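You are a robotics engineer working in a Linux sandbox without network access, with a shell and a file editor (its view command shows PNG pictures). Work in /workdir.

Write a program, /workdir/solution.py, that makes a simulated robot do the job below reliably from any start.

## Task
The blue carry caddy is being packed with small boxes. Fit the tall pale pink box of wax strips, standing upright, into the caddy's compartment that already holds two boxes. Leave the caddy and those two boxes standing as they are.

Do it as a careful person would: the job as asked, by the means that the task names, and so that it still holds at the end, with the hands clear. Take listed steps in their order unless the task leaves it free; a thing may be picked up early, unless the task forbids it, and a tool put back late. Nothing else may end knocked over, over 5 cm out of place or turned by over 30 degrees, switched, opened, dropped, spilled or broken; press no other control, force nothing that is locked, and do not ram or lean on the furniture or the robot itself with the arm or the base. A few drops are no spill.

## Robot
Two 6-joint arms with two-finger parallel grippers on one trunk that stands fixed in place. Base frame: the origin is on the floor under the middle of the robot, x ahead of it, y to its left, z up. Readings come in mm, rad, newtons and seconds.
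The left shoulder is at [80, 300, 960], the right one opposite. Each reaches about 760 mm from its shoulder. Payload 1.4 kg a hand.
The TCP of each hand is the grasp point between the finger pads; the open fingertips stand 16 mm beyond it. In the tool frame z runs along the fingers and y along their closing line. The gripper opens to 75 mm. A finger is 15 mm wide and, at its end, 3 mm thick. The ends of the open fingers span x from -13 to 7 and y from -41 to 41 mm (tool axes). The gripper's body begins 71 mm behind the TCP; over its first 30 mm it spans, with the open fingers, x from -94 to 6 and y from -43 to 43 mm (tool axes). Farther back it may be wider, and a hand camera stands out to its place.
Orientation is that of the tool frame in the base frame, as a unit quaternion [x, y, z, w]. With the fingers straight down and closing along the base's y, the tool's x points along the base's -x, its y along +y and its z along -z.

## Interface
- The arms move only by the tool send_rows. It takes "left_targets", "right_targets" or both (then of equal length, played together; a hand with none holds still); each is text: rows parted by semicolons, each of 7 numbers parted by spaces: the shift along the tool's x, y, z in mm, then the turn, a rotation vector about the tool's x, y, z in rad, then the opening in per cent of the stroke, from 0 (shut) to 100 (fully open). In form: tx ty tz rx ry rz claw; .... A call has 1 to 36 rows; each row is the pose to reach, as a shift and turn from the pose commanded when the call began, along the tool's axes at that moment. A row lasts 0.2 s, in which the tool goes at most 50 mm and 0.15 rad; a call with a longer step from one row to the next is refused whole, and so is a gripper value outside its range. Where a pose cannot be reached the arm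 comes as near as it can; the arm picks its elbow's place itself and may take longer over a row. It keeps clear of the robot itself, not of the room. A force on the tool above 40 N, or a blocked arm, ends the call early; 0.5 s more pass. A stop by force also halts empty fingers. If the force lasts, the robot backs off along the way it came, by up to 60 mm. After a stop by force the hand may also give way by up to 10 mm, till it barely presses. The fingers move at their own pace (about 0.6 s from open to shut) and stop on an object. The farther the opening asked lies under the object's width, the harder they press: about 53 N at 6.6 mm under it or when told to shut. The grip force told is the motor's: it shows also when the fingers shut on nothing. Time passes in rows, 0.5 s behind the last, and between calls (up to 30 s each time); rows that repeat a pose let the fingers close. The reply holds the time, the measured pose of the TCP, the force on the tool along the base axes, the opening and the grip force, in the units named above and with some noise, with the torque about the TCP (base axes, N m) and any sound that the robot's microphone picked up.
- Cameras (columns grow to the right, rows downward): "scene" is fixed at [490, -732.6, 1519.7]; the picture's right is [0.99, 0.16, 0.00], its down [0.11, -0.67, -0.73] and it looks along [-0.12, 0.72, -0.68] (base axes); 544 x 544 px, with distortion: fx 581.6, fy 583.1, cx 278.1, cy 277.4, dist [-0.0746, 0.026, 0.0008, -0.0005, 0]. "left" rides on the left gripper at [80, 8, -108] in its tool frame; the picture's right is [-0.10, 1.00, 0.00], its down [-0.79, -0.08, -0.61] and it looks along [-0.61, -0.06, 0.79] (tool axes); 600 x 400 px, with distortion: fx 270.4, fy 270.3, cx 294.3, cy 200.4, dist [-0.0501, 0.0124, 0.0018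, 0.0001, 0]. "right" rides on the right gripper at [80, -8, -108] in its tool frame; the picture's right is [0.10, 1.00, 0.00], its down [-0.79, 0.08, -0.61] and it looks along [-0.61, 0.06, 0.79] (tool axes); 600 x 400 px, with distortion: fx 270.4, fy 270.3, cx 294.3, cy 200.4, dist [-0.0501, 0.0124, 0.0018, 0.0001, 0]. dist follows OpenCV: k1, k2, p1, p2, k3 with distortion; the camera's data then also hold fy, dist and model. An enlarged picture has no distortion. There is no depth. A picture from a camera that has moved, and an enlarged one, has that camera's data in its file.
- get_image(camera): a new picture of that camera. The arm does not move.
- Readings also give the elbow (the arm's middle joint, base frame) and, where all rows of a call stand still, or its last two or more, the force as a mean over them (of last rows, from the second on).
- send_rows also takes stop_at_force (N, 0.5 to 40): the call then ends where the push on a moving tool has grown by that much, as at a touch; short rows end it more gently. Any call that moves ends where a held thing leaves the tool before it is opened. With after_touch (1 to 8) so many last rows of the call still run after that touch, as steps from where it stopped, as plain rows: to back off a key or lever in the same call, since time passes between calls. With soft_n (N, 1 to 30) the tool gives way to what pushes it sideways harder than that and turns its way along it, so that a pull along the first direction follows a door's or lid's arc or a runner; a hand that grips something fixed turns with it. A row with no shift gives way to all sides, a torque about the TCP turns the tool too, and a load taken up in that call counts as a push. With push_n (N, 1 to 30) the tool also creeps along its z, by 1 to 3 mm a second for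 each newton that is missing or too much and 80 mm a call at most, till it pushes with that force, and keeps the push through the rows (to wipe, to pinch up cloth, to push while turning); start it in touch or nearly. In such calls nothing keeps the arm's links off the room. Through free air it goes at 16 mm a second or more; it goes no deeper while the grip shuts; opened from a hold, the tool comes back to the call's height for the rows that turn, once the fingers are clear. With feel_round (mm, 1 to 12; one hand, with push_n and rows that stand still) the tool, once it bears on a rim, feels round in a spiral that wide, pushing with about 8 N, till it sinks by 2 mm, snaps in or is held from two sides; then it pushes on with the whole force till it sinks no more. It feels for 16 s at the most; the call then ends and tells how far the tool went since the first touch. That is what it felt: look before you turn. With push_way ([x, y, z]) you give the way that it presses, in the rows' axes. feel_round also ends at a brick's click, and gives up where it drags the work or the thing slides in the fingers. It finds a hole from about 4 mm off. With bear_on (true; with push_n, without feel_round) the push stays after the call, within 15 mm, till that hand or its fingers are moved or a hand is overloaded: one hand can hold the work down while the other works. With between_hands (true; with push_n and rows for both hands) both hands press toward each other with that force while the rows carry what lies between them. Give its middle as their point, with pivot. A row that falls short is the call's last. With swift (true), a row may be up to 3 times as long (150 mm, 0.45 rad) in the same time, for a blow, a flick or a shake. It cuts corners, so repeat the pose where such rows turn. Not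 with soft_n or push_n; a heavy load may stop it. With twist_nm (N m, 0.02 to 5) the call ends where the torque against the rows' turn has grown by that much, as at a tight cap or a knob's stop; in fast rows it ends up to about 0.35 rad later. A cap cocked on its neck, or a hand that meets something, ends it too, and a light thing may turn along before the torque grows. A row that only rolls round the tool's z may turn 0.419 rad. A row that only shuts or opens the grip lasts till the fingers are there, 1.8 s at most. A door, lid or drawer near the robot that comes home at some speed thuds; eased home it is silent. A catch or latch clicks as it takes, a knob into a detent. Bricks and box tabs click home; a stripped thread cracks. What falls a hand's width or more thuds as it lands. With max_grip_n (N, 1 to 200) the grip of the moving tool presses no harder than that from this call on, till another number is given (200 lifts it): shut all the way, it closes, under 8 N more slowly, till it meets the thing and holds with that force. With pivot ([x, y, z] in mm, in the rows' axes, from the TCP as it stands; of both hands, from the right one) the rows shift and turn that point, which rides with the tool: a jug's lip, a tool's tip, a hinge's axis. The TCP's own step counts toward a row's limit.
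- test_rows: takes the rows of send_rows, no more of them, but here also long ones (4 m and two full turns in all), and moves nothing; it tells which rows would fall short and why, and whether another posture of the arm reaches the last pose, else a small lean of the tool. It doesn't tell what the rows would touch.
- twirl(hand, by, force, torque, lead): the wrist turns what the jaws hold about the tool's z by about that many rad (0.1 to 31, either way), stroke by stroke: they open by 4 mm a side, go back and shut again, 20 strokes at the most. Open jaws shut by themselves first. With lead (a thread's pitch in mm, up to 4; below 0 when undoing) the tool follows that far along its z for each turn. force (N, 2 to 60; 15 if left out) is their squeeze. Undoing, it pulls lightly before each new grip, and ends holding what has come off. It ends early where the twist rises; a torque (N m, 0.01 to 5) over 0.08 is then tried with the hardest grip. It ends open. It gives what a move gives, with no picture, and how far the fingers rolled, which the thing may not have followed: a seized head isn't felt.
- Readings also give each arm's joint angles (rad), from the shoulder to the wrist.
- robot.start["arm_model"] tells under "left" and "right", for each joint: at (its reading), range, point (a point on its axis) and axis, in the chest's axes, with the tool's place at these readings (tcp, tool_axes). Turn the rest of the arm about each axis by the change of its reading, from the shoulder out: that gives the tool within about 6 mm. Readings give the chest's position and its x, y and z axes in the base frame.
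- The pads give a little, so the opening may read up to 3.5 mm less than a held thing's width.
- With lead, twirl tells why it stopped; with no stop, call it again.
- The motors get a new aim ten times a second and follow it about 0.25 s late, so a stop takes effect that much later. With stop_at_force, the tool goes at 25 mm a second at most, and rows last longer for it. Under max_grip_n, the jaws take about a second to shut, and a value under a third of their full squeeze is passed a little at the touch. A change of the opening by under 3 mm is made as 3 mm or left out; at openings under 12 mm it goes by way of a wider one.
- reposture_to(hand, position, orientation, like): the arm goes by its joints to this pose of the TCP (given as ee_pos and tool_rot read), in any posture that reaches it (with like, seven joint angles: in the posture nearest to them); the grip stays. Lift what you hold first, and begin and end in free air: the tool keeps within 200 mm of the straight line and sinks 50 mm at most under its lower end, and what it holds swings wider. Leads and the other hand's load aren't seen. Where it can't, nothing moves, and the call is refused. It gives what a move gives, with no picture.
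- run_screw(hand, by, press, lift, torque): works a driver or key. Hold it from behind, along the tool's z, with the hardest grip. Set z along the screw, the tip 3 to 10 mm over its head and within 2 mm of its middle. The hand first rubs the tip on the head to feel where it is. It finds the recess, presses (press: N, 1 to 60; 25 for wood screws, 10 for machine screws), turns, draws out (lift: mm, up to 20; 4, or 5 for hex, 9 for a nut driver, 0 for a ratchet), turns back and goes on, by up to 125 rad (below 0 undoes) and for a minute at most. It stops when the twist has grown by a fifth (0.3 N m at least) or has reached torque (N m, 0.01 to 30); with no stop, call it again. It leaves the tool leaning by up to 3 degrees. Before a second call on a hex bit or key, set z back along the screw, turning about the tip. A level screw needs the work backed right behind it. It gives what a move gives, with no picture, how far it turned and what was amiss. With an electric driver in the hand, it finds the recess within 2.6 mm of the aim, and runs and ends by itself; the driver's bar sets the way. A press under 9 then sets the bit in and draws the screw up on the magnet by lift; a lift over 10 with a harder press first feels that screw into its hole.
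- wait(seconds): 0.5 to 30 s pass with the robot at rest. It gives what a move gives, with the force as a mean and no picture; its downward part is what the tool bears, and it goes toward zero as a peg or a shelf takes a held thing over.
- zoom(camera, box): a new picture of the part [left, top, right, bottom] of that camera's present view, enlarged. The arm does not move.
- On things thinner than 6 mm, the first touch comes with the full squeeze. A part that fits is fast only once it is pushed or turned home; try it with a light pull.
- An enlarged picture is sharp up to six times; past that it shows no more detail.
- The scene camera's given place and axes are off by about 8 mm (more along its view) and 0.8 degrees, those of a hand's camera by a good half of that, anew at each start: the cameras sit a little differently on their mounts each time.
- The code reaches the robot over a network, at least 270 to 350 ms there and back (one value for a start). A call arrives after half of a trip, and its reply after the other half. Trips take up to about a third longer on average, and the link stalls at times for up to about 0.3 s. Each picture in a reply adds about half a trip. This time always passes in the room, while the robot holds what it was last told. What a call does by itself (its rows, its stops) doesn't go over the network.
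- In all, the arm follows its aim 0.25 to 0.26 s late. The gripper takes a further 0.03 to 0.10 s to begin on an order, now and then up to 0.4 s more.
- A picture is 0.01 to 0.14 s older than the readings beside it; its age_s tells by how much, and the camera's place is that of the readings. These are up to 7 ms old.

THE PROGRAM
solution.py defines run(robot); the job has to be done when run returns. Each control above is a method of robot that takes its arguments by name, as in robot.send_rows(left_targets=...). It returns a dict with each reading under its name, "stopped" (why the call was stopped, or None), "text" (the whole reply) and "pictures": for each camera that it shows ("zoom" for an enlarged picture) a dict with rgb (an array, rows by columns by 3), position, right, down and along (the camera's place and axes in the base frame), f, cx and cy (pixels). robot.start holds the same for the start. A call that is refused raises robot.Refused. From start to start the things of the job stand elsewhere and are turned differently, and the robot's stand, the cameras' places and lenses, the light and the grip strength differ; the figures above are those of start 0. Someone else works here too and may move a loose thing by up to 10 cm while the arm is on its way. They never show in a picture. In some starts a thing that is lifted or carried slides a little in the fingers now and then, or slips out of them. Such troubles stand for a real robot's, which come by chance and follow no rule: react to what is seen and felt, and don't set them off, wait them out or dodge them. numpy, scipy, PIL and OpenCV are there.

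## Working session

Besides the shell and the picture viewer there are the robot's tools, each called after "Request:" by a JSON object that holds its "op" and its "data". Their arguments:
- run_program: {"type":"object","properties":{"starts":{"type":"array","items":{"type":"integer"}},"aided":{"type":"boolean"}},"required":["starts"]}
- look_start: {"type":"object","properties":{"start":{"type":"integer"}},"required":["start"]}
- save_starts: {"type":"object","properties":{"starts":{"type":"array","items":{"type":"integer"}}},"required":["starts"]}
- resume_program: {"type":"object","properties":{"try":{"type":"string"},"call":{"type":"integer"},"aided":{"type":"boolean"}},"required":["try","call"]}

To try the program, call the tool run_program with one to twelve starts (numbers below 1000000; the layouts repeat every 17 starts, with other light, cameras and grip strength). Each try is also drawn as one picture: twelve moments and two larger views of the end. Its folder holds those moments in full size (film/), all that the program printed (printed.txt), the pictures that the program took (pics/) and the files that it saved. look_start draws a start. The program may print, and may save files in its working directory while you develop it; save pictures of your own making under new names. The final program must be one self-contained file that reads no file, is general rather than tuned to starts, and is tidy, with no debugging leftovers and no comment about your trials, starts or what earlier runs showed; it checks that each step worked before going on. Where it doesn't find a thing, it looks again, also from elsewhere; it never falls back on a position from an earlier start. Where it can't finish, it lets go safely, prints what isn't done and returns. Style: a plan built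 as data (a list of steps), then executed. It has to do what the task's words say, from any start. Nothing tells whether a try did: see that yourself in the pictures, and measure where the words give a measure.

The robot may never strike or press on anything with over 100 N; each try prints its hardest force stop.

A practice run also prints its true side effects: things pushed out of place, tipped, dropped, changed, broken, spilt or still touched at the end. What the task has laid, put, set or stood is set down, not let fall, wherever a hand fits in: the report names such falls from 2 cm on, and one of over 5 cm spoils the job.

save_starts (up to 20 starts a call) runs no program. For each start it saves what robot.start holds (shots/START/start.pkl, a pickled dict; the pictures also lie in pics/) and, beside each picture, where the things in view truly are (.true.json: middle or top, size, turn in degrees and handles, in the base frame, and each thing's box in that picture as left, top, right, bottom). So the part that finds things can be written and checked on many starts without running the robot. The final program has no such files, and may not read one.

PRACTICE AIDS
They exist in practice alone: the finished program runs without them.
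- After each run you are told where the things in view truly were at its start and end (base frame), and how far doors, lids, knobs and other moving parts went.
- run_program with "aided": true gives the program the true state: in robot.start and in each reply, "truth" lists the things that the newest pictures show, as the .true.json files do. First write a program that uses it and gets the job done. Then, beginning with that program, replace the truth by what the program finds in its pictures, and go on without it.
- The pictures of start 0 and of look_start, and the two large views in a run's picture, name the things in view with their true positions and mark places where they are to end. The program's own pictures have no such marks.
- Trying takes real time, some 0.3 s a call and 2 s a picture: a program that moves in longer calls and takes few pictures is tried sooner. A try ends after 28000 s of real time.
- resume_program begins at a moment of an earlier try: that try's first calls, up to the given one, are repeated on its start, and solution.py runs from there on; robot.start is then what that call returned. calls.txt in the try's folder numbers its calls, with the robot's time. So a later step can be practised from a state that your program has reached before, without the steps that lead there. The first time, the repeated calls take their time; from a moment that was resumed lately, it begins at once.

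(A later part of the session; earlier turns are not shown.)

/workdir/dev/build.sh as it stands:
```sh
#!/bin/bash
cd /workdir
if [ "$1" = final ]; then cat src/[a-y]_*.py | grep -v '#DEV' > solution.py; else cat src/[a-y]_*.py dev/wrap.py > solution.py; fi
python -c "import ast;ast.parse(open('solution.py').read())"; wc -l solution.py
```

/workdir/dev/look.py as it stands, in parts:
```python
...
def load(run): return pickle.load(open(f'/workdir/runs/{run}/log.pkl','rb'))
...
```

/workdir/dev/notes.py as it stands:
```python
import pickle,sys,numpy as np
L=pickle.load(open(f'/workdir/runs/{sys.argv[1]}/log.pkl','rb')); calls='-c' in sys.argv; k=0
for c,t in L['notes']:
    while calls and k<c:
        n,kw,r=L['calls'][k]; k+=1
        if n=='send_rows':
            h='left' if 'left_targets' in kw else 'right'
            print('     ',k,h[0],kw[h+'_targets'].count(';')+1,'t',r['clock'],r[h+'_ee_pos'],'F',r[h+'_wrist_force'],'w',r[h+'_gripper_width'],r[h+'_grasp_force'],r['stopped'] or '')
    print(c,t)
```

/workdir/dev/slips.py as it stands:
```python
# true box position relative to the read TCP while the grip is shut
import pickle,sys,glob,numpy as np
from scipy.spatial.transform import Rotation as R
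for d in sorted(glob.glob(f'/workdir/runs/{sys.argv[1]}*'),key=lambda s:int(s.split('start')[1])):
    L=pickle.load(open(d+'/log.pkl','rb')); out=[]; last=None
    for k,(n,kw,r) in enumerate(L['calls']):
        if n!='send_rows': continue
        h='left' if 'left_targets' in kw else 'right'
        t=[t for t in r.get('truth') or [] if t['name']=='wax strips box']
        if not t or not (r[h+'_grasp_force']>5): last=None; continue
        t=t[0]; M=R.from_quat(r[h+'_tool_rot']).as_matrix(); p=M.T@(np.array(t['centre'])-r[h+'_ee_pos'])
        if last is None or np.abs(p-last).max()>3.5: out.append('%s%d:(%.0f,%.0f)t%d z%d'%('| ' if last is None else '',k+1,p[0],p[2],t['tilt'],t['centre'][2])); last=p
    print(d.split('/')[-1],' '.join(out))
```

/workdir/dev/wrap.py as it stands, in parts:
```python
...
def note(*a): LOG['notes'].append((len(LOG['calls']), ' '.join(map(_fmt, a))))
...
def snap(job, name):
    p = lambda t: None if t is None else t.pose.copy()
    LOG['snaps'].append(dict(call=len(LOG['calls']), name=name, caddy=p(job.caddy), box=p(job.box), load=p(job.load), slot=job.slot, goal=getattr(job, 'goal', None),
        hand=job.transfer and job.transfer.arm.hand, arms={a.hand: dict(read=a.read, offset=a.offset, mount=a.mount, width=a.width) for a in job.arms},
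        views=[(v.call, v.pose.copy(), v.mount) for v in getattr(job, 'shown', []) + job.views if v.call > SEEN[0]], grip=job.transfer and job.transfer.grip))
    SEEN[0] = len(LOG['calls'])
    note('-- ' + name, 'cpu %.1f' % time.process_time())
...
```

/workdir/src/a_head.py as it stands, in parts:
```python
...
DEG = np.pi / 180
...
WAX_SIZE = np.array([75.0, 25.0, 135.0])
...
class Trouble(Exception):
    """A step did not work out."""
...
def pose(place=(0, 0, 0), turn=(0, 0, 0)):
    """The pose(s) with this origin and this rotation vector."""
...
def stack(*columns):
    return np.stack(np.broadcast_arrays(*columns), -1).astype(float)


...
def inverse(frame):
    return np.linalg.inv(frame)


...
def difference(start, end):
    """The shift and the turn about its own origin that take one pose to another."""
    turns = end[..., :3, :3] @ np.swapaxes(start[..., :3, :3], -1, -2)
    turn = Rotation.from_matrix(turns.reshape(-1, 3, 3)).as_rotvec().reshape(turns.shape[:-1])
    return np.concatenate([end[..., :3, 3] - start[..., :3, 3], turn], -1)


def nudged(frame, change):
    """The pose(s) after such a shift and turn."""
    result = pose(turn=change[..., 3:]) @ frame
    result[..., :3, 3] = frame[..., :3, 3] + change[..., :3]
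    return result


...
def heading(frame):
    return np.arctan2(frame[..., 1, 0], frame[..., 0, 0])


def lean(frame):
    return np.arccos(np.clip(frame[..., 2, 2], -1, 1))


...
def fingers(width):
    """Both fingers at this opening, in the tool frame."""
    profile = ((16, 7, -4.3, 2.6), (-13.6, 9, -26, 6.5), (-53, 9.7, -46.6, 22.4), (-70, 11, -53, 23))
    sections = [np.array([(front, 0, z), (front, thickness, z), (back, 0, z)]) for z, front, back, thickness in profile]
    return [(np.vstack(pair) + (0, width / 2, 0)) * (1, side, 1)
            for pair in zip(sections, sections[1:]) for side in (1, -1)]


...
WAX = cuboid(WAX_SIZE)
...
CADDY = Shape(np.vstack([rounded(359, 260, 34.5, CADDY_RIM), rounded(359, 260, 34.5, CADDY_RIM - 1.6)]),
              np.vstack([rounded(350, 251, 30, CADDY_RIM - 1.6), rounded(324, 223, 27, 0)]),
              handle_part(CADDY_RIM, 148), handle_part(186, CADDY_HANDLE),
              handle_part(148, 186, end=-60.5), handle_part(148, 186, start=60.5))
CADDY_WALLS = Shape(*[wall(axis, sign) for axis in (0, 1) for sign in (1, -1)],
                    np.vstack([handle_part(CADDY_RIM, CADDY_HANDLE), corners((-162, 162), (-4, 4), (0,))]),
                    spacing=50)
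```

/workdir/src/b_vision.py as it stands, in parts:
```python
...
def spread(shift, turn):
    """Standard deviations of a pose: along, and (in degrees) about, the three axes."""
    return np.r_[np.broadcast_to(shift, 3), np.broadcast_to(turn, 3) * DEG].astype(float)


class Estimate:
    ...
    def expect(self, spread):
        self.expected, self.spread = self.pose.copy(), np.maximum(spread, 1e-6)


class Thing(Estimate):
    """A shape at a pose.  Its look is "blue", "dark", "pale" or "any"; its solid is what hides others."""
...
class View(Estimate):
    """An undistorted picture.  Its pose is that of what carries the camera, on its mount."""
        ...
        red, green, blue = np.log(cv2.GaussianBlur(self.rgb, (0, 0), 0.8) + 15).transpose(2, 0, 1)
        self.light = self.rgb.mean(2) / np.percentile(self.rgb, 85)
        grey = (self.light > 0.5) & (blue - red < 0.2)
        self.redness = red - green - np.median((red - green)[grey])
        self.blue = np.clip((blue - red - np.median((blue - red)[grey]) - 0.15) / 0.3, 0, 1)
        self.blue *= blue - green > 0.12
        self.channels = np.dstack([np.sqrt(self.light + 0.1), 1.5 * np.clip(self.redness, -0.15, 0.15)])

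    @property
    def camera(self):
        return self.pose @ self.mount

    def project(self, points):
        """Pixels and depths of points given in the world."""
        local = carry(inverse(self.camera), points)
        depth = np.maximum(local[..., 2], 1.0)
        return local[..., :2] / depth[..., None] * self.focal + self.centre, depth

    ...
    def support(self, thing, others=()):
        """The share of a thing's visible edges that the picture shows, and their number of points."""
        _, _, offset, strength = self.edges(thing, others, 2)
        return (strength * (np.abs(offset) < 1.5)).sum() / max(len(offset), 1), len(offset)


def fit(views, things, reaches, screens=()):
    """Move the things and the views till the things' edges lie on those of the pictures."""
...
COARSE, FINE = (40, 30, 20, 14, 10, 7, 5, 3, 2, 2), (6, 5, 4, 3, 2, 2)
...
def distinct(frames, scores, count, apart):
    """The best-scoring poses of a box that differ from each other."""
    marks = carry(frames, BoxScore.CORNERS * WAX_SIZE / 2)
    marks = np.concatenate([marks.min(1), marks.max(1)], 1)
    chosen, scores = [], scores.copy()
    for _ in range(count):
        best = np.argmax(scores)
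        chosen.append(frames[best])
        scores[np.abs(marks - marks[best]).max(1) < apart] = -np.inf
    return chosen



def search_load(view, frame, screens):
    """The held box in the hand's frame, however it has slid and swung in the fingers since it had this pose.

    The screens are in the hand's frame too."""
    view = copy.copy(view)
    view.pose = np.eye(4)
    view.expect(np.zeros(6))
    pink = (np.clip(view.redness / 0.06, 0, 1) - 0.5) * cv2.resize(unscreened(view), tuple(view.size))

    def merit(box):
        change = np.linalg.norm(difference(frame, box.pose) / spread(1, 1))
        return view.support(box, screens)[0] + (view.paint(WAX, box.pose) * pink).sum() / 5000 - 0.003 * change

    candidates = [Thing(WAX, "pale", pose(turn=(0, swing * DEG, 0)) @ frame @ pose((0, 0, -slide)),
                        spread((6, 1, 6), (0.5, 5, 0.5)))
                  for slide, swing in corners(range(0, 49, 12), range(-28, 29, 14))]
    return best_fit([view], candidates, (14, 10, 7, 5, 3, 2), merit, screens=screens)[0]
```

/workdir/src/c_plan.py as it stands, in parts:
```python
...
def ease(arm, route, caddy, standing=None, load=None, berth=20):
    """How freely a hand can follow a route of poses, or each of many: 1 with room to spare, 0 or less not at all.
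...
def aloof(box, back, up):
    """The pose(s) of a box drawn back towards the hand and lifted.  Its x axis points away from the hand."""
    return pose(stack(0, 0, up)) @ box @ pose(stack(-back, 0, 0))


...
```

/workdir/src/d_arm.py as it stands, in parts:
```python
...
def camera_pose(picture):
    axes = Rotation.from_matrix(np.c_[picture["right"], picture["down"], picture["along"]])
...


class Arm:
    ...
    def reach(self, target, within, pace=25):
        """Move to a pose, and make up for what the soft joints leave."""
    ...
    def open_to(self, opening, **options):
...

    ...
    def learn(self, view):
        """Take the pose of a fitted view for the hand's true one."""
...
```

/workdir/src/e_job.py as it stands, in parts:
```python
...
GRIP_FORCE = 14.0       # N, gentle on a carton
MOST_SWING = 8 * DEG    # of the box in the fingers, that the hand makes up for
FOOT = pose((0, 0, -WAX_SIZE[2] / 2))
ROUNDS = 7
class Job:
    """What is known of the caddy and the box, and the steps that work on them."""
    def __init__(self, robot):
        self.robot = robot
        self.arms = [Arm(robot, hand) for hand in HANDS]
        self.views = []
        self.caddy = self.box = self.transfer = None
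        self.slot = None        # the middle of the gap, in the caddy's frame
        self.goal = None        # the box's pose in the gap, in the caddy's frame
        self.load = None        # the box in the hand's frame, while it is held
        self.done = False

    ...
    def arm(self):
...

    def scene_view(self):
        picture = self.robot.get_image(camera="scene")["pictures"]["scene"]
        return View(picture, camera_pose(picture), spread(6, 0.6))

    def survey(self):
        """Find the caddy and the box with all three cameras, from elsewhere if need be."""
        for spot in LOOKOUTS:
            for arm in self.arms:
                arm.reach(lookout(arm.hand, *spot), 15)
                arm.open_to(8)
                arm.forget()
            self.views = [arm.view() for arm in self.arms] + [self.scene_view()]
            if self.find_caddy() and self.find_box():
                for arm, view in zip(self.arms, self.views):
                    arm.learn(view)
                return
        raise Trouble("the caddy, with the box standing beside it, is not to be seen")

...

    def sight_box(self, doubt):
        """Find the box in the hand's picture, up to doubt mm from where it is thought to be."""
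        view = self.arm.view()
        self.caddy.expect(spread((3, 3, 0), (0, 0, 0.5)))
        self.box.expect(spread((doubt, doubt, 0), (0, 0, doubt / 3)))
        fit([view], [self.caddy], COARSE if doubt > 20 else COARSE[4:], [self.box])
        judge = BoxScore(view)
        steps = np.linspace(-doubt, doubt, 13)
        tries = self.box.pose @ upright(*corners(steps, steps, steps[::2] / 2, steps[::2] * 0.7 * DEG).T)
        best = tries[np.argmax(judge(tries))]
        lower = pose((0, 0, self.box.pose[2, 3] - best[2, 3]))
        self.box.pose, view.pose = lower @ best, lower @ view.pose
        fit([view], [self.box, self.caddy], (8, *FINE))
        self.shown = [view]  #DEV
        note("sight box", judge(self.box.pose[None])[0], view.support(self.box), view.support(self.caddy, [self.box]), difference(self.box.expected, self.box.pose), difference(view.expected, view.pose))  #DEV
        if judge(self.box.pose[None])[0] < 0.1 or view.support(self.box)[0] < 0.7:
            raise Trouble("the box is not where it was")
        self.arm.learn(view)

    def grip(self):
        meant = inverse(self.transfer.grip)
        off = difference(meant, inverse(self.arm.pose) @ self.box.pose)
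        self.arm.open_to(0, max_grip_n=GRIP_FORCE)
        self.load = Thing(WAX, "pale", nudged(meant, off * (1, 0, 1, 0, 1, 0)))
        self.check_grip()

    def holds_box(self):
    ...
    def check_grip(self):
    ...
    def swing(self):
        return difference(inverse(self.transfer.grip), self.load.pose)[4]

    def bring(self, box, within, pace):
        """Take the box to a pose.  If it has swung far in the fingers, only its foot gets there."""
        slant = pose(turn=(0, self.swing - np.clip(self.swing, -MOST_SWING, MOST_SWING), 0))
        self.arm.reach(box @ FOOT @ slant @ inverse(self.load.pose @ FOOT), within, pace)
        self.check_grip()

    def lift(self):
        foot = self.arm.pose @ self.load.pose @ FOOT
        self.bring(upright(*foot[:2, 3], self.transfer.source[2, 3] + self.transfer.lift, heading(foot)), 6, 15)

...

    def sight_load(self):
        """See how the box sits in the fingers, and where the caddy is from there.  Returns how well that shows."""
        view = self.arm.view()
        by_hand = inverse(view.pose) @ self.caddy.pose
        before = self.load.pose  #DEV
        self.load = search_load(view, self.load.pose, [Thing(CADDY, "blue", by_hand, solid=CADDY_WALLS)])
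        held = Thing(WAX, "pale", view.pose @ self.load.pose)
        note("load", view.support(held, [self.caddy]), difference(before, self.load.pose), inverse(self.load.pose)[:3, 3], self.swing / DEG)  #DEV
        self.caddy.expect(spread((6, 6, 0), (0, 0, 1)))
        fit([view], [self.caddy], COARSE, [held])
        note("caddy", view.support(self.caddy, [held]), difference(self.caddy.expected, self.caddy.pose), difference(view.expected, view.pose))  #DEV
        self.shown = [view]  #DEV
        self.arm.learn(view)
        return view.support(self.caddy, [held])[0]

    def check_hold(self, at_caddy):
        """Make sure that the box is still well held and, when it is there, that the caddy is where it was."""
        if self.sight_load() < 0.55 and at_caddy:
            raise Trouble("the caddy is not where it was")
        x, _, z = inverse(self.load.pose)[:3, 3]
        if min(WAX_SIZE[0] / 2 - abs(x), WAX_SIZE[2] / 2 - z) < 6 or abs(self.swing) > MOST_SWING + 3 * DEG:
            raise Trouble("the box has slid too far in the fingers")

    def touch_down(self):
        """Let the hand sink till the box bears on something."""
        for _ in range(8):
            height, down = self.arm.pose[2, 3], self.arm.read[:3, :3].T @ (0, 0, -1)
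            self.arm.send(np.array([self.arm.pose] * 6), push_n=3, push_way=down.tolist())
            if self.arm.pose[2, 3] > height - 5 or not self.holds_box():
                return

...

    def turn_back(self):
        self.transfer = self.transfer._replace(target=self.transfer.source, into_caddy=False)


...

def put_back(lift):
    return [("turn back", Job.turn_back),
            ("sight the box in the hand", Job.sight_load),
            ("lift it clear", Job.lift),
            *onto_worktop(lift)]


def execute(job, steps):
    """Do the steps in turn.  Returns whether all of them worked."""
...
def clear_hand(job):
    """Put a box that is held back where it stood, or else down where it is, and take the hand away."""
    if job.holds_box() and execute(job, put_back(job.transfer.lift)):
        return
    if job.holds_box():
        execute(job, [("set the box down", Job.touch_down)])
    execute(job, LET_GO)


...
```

View /workdir/pics/m.png

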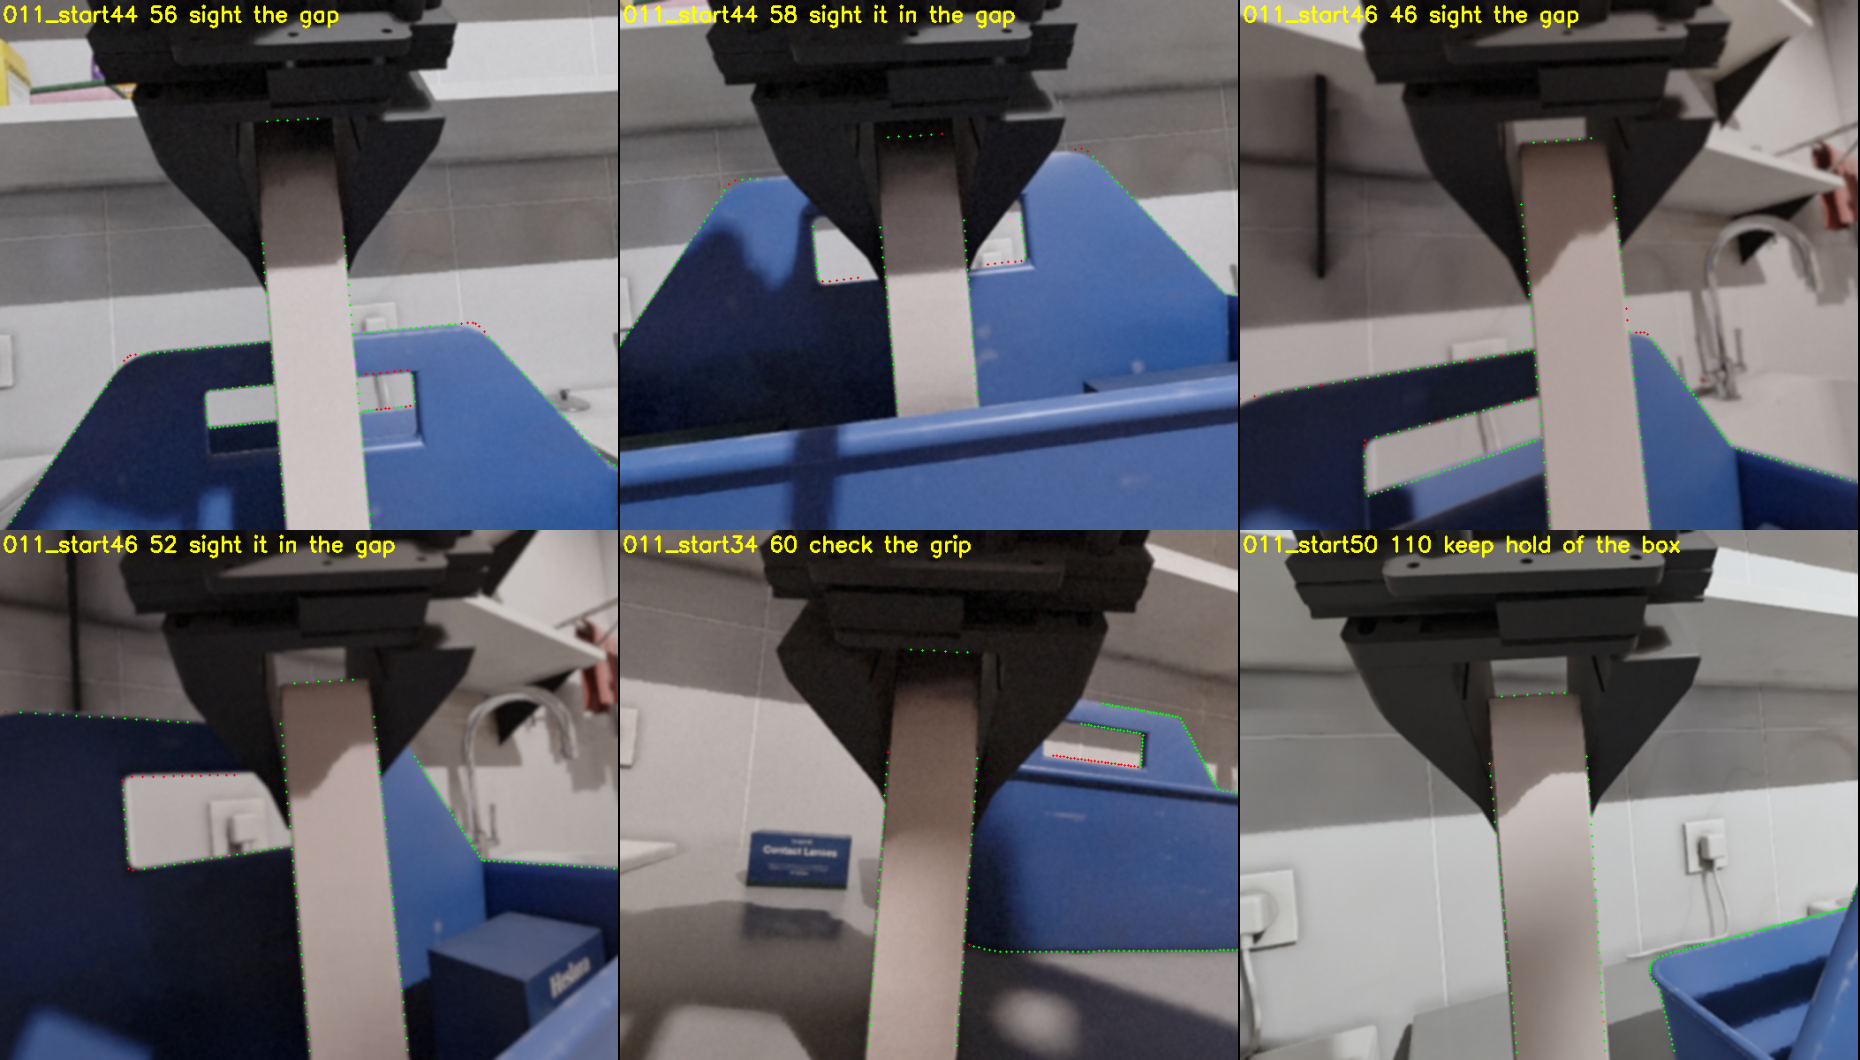

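```bash
cd /workdir; cp -r src dev/src_011; python - <<'E'
import re
p='src/e_job.py'; s=open(p).read()
def rep(a,b):
    global s
    assert s.count(a)==1,(s.count(a),a); s=s.replace(a,b)
rep('''MOST_SWING = 8 * DEG    # of the box in the fingers, that the hand makes up for
''','''SLANTS = np.arange(-10, 11)     # degrees by which the carried box may lean to and from the hand
''')
rep('''    def scene_view(self):
        picture = self.robot.get_image(camera="scene")["pictures"]["scene"]
        return View(picture, camera_pose(picture), spread(6, 0.6))
''','''    def scene_picture(self):
        return self.robot.get_image(camera="scene")["pictures"]["scene"]
''')
rep('''            self.views = [arm.view() for arm in self.arms] + [self.scene_view()]
''','''            scene = self.scene_picture()
            self.views = [arm.view() for arm in self.arms] + [View(scene, camera_pose(scene), spread(6, 0.6))]
''')
rep('''    def sight_box(self, doubt):
''','''    def refine(self, view, box):
        """Fit a box and the caddy to the hand's view and to one from the side, and learn where the hand is."""
        scene = View(self.scene_picture(), self.views[-1].pose, spread(1.5, 0.15))
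        fit([view, scene], [box, self.caddy], (8, *FINE), [Thing(view.hand, "dark", view.pose)])
        self.shown = [view, scene]  #DEV
        note("scene", scene.support(box, [self.caddy, Thing(view.hand, "dark", view.pose)]), scene.support(self.caddy, [box, Thing(view.hand, "dark", view.pose)]), difference(scene.expected, scene.pose))  #DEV
        self.arm.learn(view)

    def sight_box(self, doubt):
''')
rep('''        fit([view], [self.box, self.caddy], (8, *FINE))
        self.shown = [view]  #DEV
''','''        self.refine(view, self.box)
''')
rep('''view.support(self.box)[0] < 0.7:
            raise Trouble("the box is not where it was")
        self.arm.learn(view)
''','''view.support(self.box)[0] < 0.55:
            raise Trouble("the box is not where it was")
''')
rep('''        meant = inverse(self.transfer.grip)
        off = difference(meant, inverse(self.arm.pose) @ self.box.pose)
        self.arm.open_to(0, max_grip_n=GRIP_FORCE)
        self.load = Thing(WAX, "pale", nudged(meant, off * (1, 0, 1, 0, 1, 0)))
        self.check_grip()
''','''        self.load = self.between_fingers(self.box.pose)
        self.arm.open_to(0, max_grip_n=GRIP_FORCE)
        self.check_grip()

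    def between_fingers(self, box):
        """A box's pose in the hand's frame, squared up between the fingers."""
        meant = inverse(self.transfer.grip)
        return nudged(meant, difference(meant, inverse(self.arm.pose) @ box) * (1, 0, 1, 0, 1, 0))
''')
a=s.index('    @property\n    def swing'); b=s.index('    def lift(self)')
s=s[:a]+'''    def bring(self, box, within, pace):
        """Take the box to a pose, leaning it about its foot where the hand would else be cramped."""
        tools = box @ FOOT @ pose(turn=stack(0, SLANTS * DEG, 0)) @ inverse(self.load @ FOOT)
        merit = ease(self.arm, [tools, tools], self.caddy.pose, berth=12) - 0.08 * np.abs(SLANTS)
        note("bring", SLANTS[np.argmax(merit)], merit[10], merit.max())  #DEV
        self.arm.reach(tools[np.argmax(merit)], within, pace)
        self.check_grip()

'''+s[b:]
a=s.index('    def sight_load'); b=s.index('    def touch_down')
s=s[:a]+'''    def sight_load(self):
        """See how the box sits in the fingers, and where the caddy is from there.  Returns how well that shows."""
        view = self.arm.view()
        by_hand = Thing(CADDY, "blue", inverse(view.pose) @ self.caddy.pose, solid=CADDY_WALLS)
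        before = self.load  #DEV
        self.load = search_load(view, self.load, [by_hand])
        self.caddy.expect(spread((6, 6, 0), (0, 0, 1)))
        fit([view], [self.caddy], COARSE, [Thing(WAX, "pale", view.pose @ self.load)])
        held = Thing(WAX, "pale", view.pose @ self.load, spread(5, (4, 4, 1)))
        first = self.load  #DEV
        self.refine(view, held)
        self.load = self.between_fingers(held.pose)
        note("load", view.support(held, [self.caddy]), difference(before, self.load), inverse(self.load)[:3, 3], difference(first, inverse(view.pose) @ held.pose), difference(inverse(self.transfer.grip), self.load)[4] / DEG)  #DEV
        note("caddy", view.support(self.caddy, [held]), difference(self.caddy.expected, self.caddy.pose), difference(view.expected, view.pose))  #DEV
        return view.support(self.caddy, [held])[0]

    def check_hold(self, at_caddy):
        """Make sure that the box is still well held and, when it is there, that the caddy is where it was."""
        if self.sight_load() < 0.55 and at_caddy:
            raise Trouble("the caddy is not where it was")
        x, _, z = inverse(self.load)[:3, 3]
        swing = difference(inverse(self.transfer.grip), self.load)[4]
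        if min(WAX_SIZE[0] / 2 - abs(x), WAX_SIZE[2] / 2 - z) < 6 or abs(swing) > 11 * DEG:
            raise Trouble("the box has slid too far in the fingers")

'''+s[b:]
s=s.replace('self.load.pose','self.load')
rep('''    def turn_back(self):
        self.transfer = self.transfer._replace(target=self.transfer.source, into_caddy=False)
''','''    def turn_back(self, nearer):
        self.transfer = self.transfer._replace(target=aloof(self.transfer.source, nearer, 0), into_caddy=False)
''')
rep('''def put_back(lift):
    return [("turn back", Job.turn_back),''','''def put_back(lift, nearer):
    return [("turn back", Job.turn_back, nearer),''')
rep('''    if job.holds_box() and execute(job, put_back(job.transfer.lift)):
        return
''','''    for nearer in (0, 15, 30):
        if job.holds_box() and execute(job, put_back(job.transfer.lift, nearer)):
            return
''')
open(p,'w').write(s)
p='src/b_vision.py'; s=open(p).read()
rep('merit, screens=screens)[0]','merit, screens=screens)[0].pose')
rep('    return chosen\n\n\n\n','    return chosen\n\n\n')
open(p,'w').write(s)
p='dev/wrap.py'; s=open(p).read()
rep("load=p(job.load)","load=job.load")
open(p,'w').write(s)
E
dev/build.sh
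```

```text
1102 solution.py
```

Request:
{"op": "run_program", "data": {"starts": [50,44,46,34], "aided": true}}

```text
start 50: the program ran to its end; ended at 98 s after 56 calls; force stops 0; side effects: none; picture: runs/012_start50/film.png
truly, at the start (base frame, mm): wax strips box middle [453.0, 171.0, 917.0], turned 159.0 degrees; caddy top [413.0, -120.0, 854.0], turned -90.0 degrees; spray bottle middle [470.0, 450.0, 985.0], turned -90.0 degrees; cotton buds box middle [413.0, -230.0, 896.0], turned -90.0 degrees; contact lenses box middle [525.0, 160.0, 875.0], turned -90.0 degrees; tumble dryer water tank middle [336.0, 128.0, 768.0], slid to 0.0 (shut 0.0, open 200.0); carry caddy middle [472.0, -120.0, 955.0], turned -90.0 degrees; cotton buds box middle [413.0, -10.0, 896.0], turned -90.0 degrees; washing machine program dial middle [274.0, 585.0, 776.0], turned to 0.0 degrees (shut 0.0, open 315.0); tumble dryer program dial middle [254.0, -55.0, 776.0], turned to 0.0 degrees (shut 0.0, open 315.0)
truly, at the end (base frame, mm): wax strips box middle [418.0, -121.0, 921.0], turned 160.0 degrees; spray bottle trigger middle [470.0, 487.0, 1075.0], turned to -0.0 degrees (shut 0.0, open 20.0); cotton buds box middle [414.0, -230.0, 896.0], turned -90.0 degrees; spray bottle middle [470.0, 450.0, 985.0], turned -90.0 degrees; carry caddy middle [472.0, -120.0, 955.0], turned -90.0 degrees; cotton buds box middle [413.0, -10.0, 896.0], turned -90.0 degrees; washing machine power button middle [282.0, 430.0, 760.0], slid to -0.0 (shut 0.0, open 2.0); washing machine start button middle [282.0, 325.0, 760.0], slid to -0.0 (shut 0.0, open 2.0); tumble dryer program dial middle [254.0, -55.0, 776.0], turned to 0.0 degrees (shut 0.0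, open 315.0); washing machine program dial middle [274.0, 585.0, 776.0], turned to 0.0 degrees (shut 0.0, open 315.0); contact lenses box middle [525.0, 160.0, 875.0], turned -90.0 degrees; tumble dryer water tank middle [336.0, 128.0, 768.0], slid to 0.0 (shut 0.0, open 200.0)
truly, parts that move: tumble dryer water tank slides from 0 (shut) to 200 (open) mm: 0 at the start, 0 to 0 on the way, 0 at the end; washing machine program dial turns from 0 (shut) to 315 (open) degrees: 0 at the start, 0 to 0 on the way, 0 at the end; tumble dryer program dial turns from 0 (shut) to 315 (open) degrees: 0 at the start, 0 to 0 on the way, 0 at the end; tumble dryer start button slides from 0 (shut) to 2 (open) mm: -0 at the start, -0 to -0 on the way, -0 at the end; tumble dryer power button slides from 0 (shut) to 2 (open) mm: -0 at the start, -0 to -0 on the way, -0 at the end; spray bottle trigger turns from 0 (shut) to 20 (open) degrees: -0 at the start, -0 to -0 on the way, -0 at the end; washing machine start button slides from 0 (shut) to 2 (open) mm: -0 at the start, -0 to -0 on the way, -0 at the end; washing machine power button slides from 0 (shut) to 2 (open) mm: -0 at the start, -0 to -0 on the way, -0 at the end
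Done: the box of wax strips stands between the two boxes in the caddy.

start 44: the program ran to its end; ended at 154 s after 85 calls; force stops 0; side effects: none; picture: runs/012_start44/film.png
truly, at the start (base frame, mm): wax strips box middle [360.0, 231.0, 917.0], turned -69.0 degrees; washing machine start button middle [332.0, 375.0, 760.0], slid to -0.0 (shut 0.0, open 2.0); tumble dryer water tank middle [386.0, 178.0, 768.0], slid to 0.0 (shut 0.0, open 200.0); contact lenses box middle [547.0, 210.0, 875.0], turned -90.0 degrees; tumble dryer start button middle [312.0, -265.0, 760.0], slid to -0.0 (shut 0.0, open 2.0); washing machine power button middle [332.0, 480.0, 760.0], slid to -0.0 (shut 0.0, open 2.0); cotton buds box middle [435.0, -180.0, 896.0], turned -90.0 degrees; spray bottle middle [520.0, 500.0, 985.0], turned -90.0 degrees; cotton buds box middle [435.0, 40.0, 896.0], turned -90.0 degrees; tumble dryer power button middle [312.0, -160.0, 760.0], slid to -0.0 (shut 0.0, open 2.0); tumble dryer program dial middle [304.0, -5.0, 776.0], turned to 0.0 degrees (shut 0.0, open 315.0); carry caddy middle [494.0, -70.0, 955.0], turned -90.0 degrees
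truly, at the end (base frame, mm): wax strips box middle [437.0, -74.0, 921.0], turned 0.0 degrees; cotton buds box middle [436.0, -180.0, 896.0], turned -90.0 degrees; spray bottle trigger middle [520.0, 537.0, 1075.0], turned to -0.0 degrees (shut 0.0, open 20.0); spray bottle middle [520.0, 500.0, 985.0], turned -90.0 degrees; carry caddy middle [494.0, -70.0, 955.0], turned -90.0 degrees; washing machine start button middle [332.0, 375.0, 760.0], slid to -0.0 (shut 0.0, open 2.0); washing machine power button middle [332.0, 480.0, 760.0], slid to -0.0 (shut 0.0, open 2.0); cotton buds box middle [436.0, 40.0, 896.0], turned -90.0 degrees; contact lenses box middle [547.0, 210.0, 875.0], turned -90.0 degrees; tumble dryer program dial middle [304.0, -5.0, 776.0], turned to 0.0 degrees (shut 0.0, open 315.0); tumble dryer water tank middle [386.0, 178.0, 768.0], slid to 0.0 (shut 0.0, open 200.0); washing machine program dial middle [324.0, 635.0, 776.0], turned to 0.0 degrees (shut 0.0, open 315.0)
truly, parts that move: washing machine start button slides from 0 (shut) to 2 (open) mm: -0 at the start, -0 to -0 on the way, -0 at the end; tumble dryer water tank slides from 0 (shut) to 200 (open) mm: 0 at the start, 0 to 0 on the way, 0 at the end; tumble dryer start button slides from 0 (shut) to 2 (open) mm: -0 at the start, -0 to -0 on the way, -0 at the end; washing machine power button slides from 0 (shut) to 2 (open) mm: -0 at the start, -0 to -0 on the way, -0 at the end; tumble dryer power button slides from 0 (shut) to 2 (open) mm: -0 at the start, -0 to -0 on the way, -0 at the end; tumble dryer program dial turns from 0 (shut) to 315 (open) degrees: 0 at the start, 0 to 0 on the way, 0 at the end; spray bottle trigger turns from 0 (shut) to 20 (open) degrees: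 -0 at the start, -0 to -0 on the way, -0 at the end; washing machine program dial turns from 0 (shut) to 315 (open) degrees: 0 at the start, 0 to 0 on the way, 0 at the end
Done: the box of wax strips stands between the two boxes in the caddy.

start 46: the program ran to its end; ended at 157 s after 90 calls; force stops 0; side effects: none; picture: runs/012_start46/film.png
truly, at the start (base frame, mm): wax strips box middle [406.0, 157.0, 917.0], turned -44.0 degrees; caddy top [555.0, -70.0, 854.0], turned -90.0 degrees; tumble dryer start button middle [362.0, -265.0, 760.0], slid to -0.0 (shut 0.0, open 2.0); washing machine start button middle [382.0, 375.0, 760.0], slid to -0.0 (shut 0.0, open 2.0); tumble dryer water tank middle [436.0, 178.0, 768.0], slid to 0.0 (shut 0.0, open 200.0); tumble dryer power button middle [362.0, -160.0, 760.0], slid to -0.0 (shut 0.0, open 2.0); cotton buds box middle [555.0, -180.0, 896.0], turned -90.0 degrees; washing machine power button middle [382.0, 480.0, 760.0], slid to -0.0 (shut 0.0, open 2.0); spray bottle middle [570.0, 500.0, 985.0], turned -90.0 degrees; contact lenses box middle [667.0, 210.0, 875.0], turned -90.0 degrees; cotton buds box middle [555.0, 40.0, 896.0], turned -90.0 degrees; carry caddy middle [614.0, -70.0, 955.0], turned -90.0 degrees; tumble dryer program dial middle [354.0, -5.0, 776.0], turned to 0.0 degrees (shut 0.0, open 315.0); washing machine program dial middle [374.0, 635.0, 776.0], turned to 0.0 degrees (shut 0.0, open 315.0)
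truly, at the end (base frame, mm): wax strips box middle [560.0, -73.0, 921.0], turned -30.0 degrees; caddy top [556.0, -70.0, 854.0], turned -90.0 degrees; spray bottle trigger middle [570.0, 537.0, 1075.0], turned to -0.0 degrees (shut 0.0, open 20.0); cotton buds box middle [556.0, -180.0, 896.0], turned -90.0 degrees; tumble dryer power button middle [362.0, -160.0, 760.0], slid to -0.0 (shut 0.0, open 2.0); washing machine start button middle [382.0, 375.0, 760.0], slid to -0.0 (shut 0.0, open 2.0); spray bottle middle [570.0, 500.0, 985.0], turned -90.0 degrees; washing machine power button middle [382.0, 480.0, 760.0], slid to -0.0 (shut 0.0, open 2.0); tumble dryer program dial middle [354.0, -5.0, 776.0], turned to 0.0 degrees (shut 0.0, open 315.0); tumble dryer water tank middle [436.0, 178.0, 768.0], slid to 0.0 (shut 0.0, open 200.0); carry caddy middle [614.0, -70.0, 955.0], turned -90.0 degrees; washing machine program dial middle [374.0, 635.0, 776.0], turned to 0.0 degrees (shut 0.0, open 315.0); cotton buds box middle [556.0, 40.0, 896.0], turned -90.0 degrees
truly, parts that move: tumble dryer start button slides from 0 (shut) to 2 (open) mm: -0 at the start, -0 to -0 on the way, -0 at the end; washing machine start button slides from 0 (shut) to 2 (open) mm: -0 at the start, -0 to -0 on the way, -0 at the end; tumble dryer water tank slides from 0 (shut) to 200 (open) mm: 0 at the start, 0 to 0 on the way, 0 at the end; tumble dryer power button slides from 0 (shut) to 2 (open) mm: -0 at the start, -0 to -0 on the way, -0 at the end; washing machine power button slides from 0 (shut) to 2 (open) mm: -0 at the start, -0 to -0 on the way, -0 at the end; tumble dryer program dial turns from 0 (shut) to 315 (open) degrees: 0 at the start, 0 to 0 on the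 way, 0 at the end; washing machine program dial turns from 0 (shut) to 315 (open) degrees: 0 at the start, 0 to 0 on the way, 0 at the end; spray bottle trigger turns from 0 (shut) to 20 (open) degrees: -0 at the start, -0 to -0 on the way, -0 at the end
Could not keep hold of the box: the box has slid too far in the fingers.
Done: the box of wax strips stands between the two boxes in the caddy.

start 34: the program ran to its end; ended at 86 s after 49 calls; force stops 0; side effects: none; picture: runs/012_start34/film.png
truly, at the start (base frame, mm): wax strips box middle [411.0, 9.0, 917.0], turned 164.0 degrees; caddy top [541.0, -201.0, 854.0], turned -90.0 degrees; tumble dryer start button middle [312.0, -315.0, 760.0], slid to -0.0 (shut 0.0, open 2.0); washing machine start button middle [332.0, 325.0, 760.0], slid to -0.0 (shut 0.0, open 2.0); tumble dryer power button middle [312.0, -210.0, 760.0], slid to -0.0 (shut 0.0, open 2.0); washing machine power button middle [332.0, 430.0, 760.0], slid to -0.0 (shut 0.0, open 2.0); spray bottle middle [520.0, 450.0, 985.0], turned -90.0 degrees; tumble dryer water tank middle [386.0, 128.0, 768.0], slid to 0.0 (shut 0.0, open 200.0); cotton buds box middle [541.0, -311.0, 896.0], turned -90.0 degrees; tumble dryer program dial middle [304.0, -55.0, 776.0], turned to 0.0 degrees (shut 0.0, open 315.0); spray bottle trigger middle [520.0, 487.0, 1075.0], turned to -0.0 degrees (shut 0.0, open 20.0); carry caddy middle [600.0, -201.0, 955.0], turned -90.0 degrees; cotton buds box middle [541.0, -91.0, 896.0], turned -90.0 degrees; contact lenses box middle [653.0, 79.0, 875.0], turned -90.0 degrees
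truly, at the end (base frame, mm): wax strips box middle [550.0, -202.0, 921.0], turned 180.0 degrees; caddy top [542.0, -201.0, 854.0], turned -90.0 degrees; spray bottle trigger middle [520.0, 487.0, 1075.0], turned to -0.0 degrees (shut 0.0, open 20.0); spray bottle middle [520.0, 450.0, 985.0], turned -90.0 degrees; tumble dryer power button middle [312.0, -210.0, 760.0], slid to -0.0 (shut 0.0, open 2.0); cotton buds box middle [542.0, -311.0, 896.0], turned -90.0 degrees; washing machine start button middle [332.0, 325.0, 760.0], slid to -0.0 (shut 0.0, open 2.0); washing machine power button middle [332.0, 430.0, 760.0], slid to -0.0 (shut 0.0, open 2.0); tumble dryer start button middle [312.0, -315.0, 760.0], slid to -0.0 (shut 0.0, open 2.0); cotton buds box middle [542.0, -91.0, 896.0], turned -90.0 degrees; tumble dryer program dial middle [304.0, -55.0, 776.0], turned to 0.0 degrees (shut 0.0, open 315.0); carry caddy middle [600.0, -201.0, 955.0], turned -90.0 degrees; washing machine program dial middle [324.0, 585.0, 776.0], turned to 0.0 degrees (shut 0.0, open 315.0); tumble dryer water tank middle [386.0, 128.0, 768.0], slid to 0.0 (shut 0.0, open 200.0)
truly, parts that move: tumble dryer start button slides from 0 (shut) to 2 (open) mm: -0 at the start, -0 to -0 on the way, -0 at the end; washing machine start button slides from 0 (shut) to 2 (open) mm: -0 at the start, -0 to -0 on the way, -0 at the end; tumble dryer power button slides from 0 (shut) to 2 (open) mm: -0 at the start, -0 to -0 on the way, -0 at the end; washing machine power button slides from 0 (shut) to 2 (open) mm: -0 at the start, -0 to -0 on the way, -0 at the end; tumble dryer water tank slides from 0 (shut) to 200 (open) mm: 0 at the start, 0 to 0 on the way, 0 at the end; tumble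 dryer program dial turns from 0 (shut) to 315 (open) degrees: 0 at the start, 0 to 0 on the way, 0 at the end; spray bottle trigger turns from 0 (shut) to 20 (open) degrees: -0 at the start, -0 to -0 on the way, -0 at the end; washing machine program dial turns from 0 (shut) to 315 (open) degrees: 0 at the start, 0 to 0 on the way, 0 at the end
Done: the box of wax strips stands between the two boxes in the caddy.
```

```bash
cd /workdir; cat > dev/acc.py <<'E'
# estimated held box (relative to the estimated caddy) against the truth, at each sighting
from look import *
import glob
for d in sorted(glob.glob(f'/workdir/runs/{sys.argv[1]}*'),key=lambda s:int(s.split('start')[1])):
    L=load(d.split('/')[-1]); out=[]
    cad=None
    for s in L['snaps']:
        if not s['views'] or s['caddy'] is None or s['hand'] is None or not any(w in s['name'] for w in('sight','grip','hold')): continue
        tr={t['name']:t for k in range(s['call']-2,s['call']) for t in L['calls'][k][2].get('truth') or []}
        if 'wax strips box' not in tr or 'carry caddy' not in tr: continue
        a=s['arms'][s['hand']]; B=a['read']@a['offset']@s['load'] if s['load'] is not None else s['box']
        t=tr['wax strips box']; e=(B[:3,3]-s['caddy'][:3,3])-(np.array(t['centre'])-(*tr['carry caddy']['centre'][:2],850))
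        dy=(heading(B)/DEG-t['yaw']+90)%180-90
        out.append('%d%s(%.0f,%.0f,%.0f y%.0f t%.0f/%d)'%(s['call'],'H' if s['load'] is not None else ':',*e,dy,lean(B)/DEG,t['tilt']))
    print(d.split('/')[-1],' '.join(out))
E
cd dev; python acc.py 012; python slips.py 012; python notes.py 012_start34 | sed -n '10,80p' | cut -c1-200
```

```text
012_start34 17:(35,-3,0 y3 t0/0) 20:(29,-6,0 y-6 t0/0) 23:(5,-2,0 y-4 t0/0) 28H(-0,-1,-3 y-0 t0/0) 31H(-2,-2,-2 y0 t4/4) 34H(-2,1,5 y-1 t1/2) 37H(-1,3,5 y-1 t1/1) 40H(1,-1,-0 y1 t2/1)
012_start44 19:(-3,-2,0 y-6 t0/0) 22:(0,-2,0 y0 t0/0) 25:(0,-2,0 y-0 t0/0) 28H(-0,-1,-2 y0 t2/0) 31H(0,-1,-2 y0 t1/2) 34H(-1,-1,-2 y0 t2/3) 51:(-2,1,0 y-0 t0/0) 54:(1,-8,0 y-8 t0/0) 58:(1,-5,0 y-5 t0/0) 62H(-0,-1,-1 y0 t0/0) 65H(-0,-2,-1 y1 t2/0) 68H(1,-2,-2 y1 t4/4) 71H(2,-1,-1 y1 t3/2) 74H(2,-1,-0 y0 t1/2)
012_start46 19:(2,-2,0 y-1 t0/0) 22:(3,-4,0 y-3 t0/0) 25:(2,-2,0 y-1 t0/0) 28H(2,1,-3 y-2 t0/1) 31H(2,3,-4 y-1 t8/9) 33H(2,3,-4 y-1 t9/9) 36H(2,4,-5 y-0 t0/0) 39H(1,4,-5 y-1 t0/0) 58:(16,-14,0 y6 t0/0) 61:(1,-2,0 y-0 t0/0) 64:(1,-1,0 y-1 t0/0) 67H(0,2,-3 y-0 t1/0) 70H(1,1,2 y-0 t2/2) 73H(1,1,-2 y0 t3/3) 76H(0,1,-2 y-1 t4/4) 79H(0,-1,-1 y1 t1/1)
012_start50 19:(-1,-2,0 y-1 t0/0) 22:(9,-4,0 y4 t0/0) 26:(-1,-2,0 y-0 t0/0) 31H(-0,-1,-2 y-0 t0/1) 34H(-1,-2,1 y1 t12/12) 37H(2,-0,6 y1 t3/4) 40H(-1,1,-4 y1 t7/10) 44H(4,-0,-3 y0 t0/4)
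012_start34 | 26:(16,19)t0 z918 32:(31,24)t2 z1058
012_start44 | 26:(13,23)t0 z918 32:(17,23)t3 z948 | 60:(28,20)t0 z918 66:(29,23)t4 z1074
012_start46 | 26:(39,9)t1 z918 29:(62,34)t9 z1033 44:(63,30)t1 z918 | 65:(46,8)t0 z918 68:(50,12)t2 z1056 71:(56,18)t3 z1073
012_start50 | 29:(25,11)t1 z918 32:(43,30)t12 z1043 35:(47,34)t4 z1070 45:(48,35)t2 z926
14 -- open the hand cpu 5.9
15 -- go before the box cpu 5.9
17 scene (0.26 234) (0.90 329) [-0.2 -0.  -0.  -0.   0.1 -0. ]
17 sight box 0.21 (0.58 156) (0.87 263) [34.8 -2.9 -0.   0.  -0.   1.1] [12.2  1.  12.7 -1.4 -4.3  1.6]
17 -- sight the box cpu 6.6
18 -- come closer cpu 6.6
20 scene (0.35 144) (0.88 329) [ 0.2 -0.  -0.1 -0.  -0.   0. ]
20 sight box 0.27 (0.70 154) (0.88 200) [-3.3 -2.1  0.  -0.   0.  -8.7] [ -7.5   0.6 -10.3  -0.6  -0.8   0.3]
20 -- sight the box from close by cpu 7.3
21 -- straddle the box cpu 7.3
23 scene (0.49 71) (0.92 301) [ 0.   0.3  0.5 -0.  -0.1  0. ]
23 sight box 0.30 (0.97 65) (0.76 167) [-11.6  -0.7   0.   -0.    0.    0.1] [ 2.7  0.8  1.1 -0.   0.2 -0.1]
23 -- sight the box between the fingers cpu 8.0
25 -- centre on the box cpu 8.0
26 -- grip the box cpu 8.0
28 scene (0.93 78) (0.91 317) [ 0.6  0.3 -0.1  0.  -0.1  0. ]
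28 load (0.98 61) [4.9 0.  0.6 0.  0.  0. ] [-1.62  0.   29.12] [ 3.9 -0.1  1.9  0.1  1.7 -0.1] -0.54
28 caddy (0.85 224) [ 0.3  2.4  0.   0.  -0.   0.2] [-1.8 -1.6  1.5  0.3 -0.1  0.6]
28 -- check the grip cpu 8.4
28 bring -4 0.23 0.45
29 -- lift the box cpu 8.4
31 scene (0.98 93) (0.96 272) [ 0.3  0.2  0.4 -0.  -0.   0. ]
31 load (0.96 61) [-0.8  0.   0.5  0.   0.5  0. ] [-2.74  0.   28.76] [ 0.1  0.   0.  -0.   0.5 -0. ] -0.09
31 caddy (0.97 207) [ 0.1 -1.7 -0.  -0.  -0.   0.1] [-2.6  0.2  0.2 -0.1 -0.2  0.4]
31 -- keep hold of the box cpu 8.9
31 bring 0 1.00 1.00
32 -- carry it before the caddy cpu 8.9
34 scene (0.88 134) (0.87 298) [ 0.5 -0.4  0.2 -0.  -0.1  0. ]
34 load (0.97 64) [-0.1  0.  -0.8  0.  -4.   0. ] [-0.1   0.   28.31] [ 0.2  1.2 -0.6 -1.5 -2.6 -1.1] -4.13
34 caddy (0.85 175) [-1.1 -0.3  0.  -0.  -0.   0.3] [-3.9  2.2 -9.1  0.1  3.4 -2.4]
34 -- sight the caddy cpu 9.3
34 bring 0 1.00 1.00
35 -- carry it over the gap cpu 9.3
37 scene (0.88 143) (0.86 299) [ 0.3 -0.4  0.4 -0.  -0.1  0. ]
37 load (0.96 63) [-0.3  0.   0.6  0.   1.9  0. ] [-1.65  0.   28.4 ] [ 0.2  1.   0.  -1.2  0.5 -0.9] -2.27
37 caddy (0.79 149) [-0.7 -1.  -0.  -0.  -0.  -0.3] [-0.9  1.8  0.5  0.1  0.4 -0.6]
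37 -- sight the gap cpu 9.8
37 bring 0 1.00 1.00
37 -- centre it over the gap cpu 9.8
37 bring 0 1.00 1.00
38 -- lower it halfway cpu 9.8
40 scene (0.85 143) (0.85 309) [ 0.2 -0.2 -0.6  0.1 -0.  -0. ]
40 load (0.95 58) [ 6.   0.   4.1  0.  -0.5  0. ] [-0.89  0.   35.69] [ 3.3 -0.5  0.2  0.6  6.1  0.5] -2.81
40 caddy (0.88 112) [-2.   3.4  0.  -0.   0.   0. ] [ 1.3 -0.1  0.9 -0.1  1.   1.5]
40 -- sight it in the gap cpu 10.3
40 bring 0 1.00 1.00
41 -- lower the box cpu 10.3
43 down [ 7.  -0.3  0.3  0.3 -2.1  0.8]
43 -- set it down cpu 10.3
44 -- let go cpu 10.3
46 -- withdraw cpu 10.3
49 inspect 0.97 106 [ 6.1 -1.7  3.1  0.  -1.5 -0.1]
49 -- check the result cpu 10.4
```

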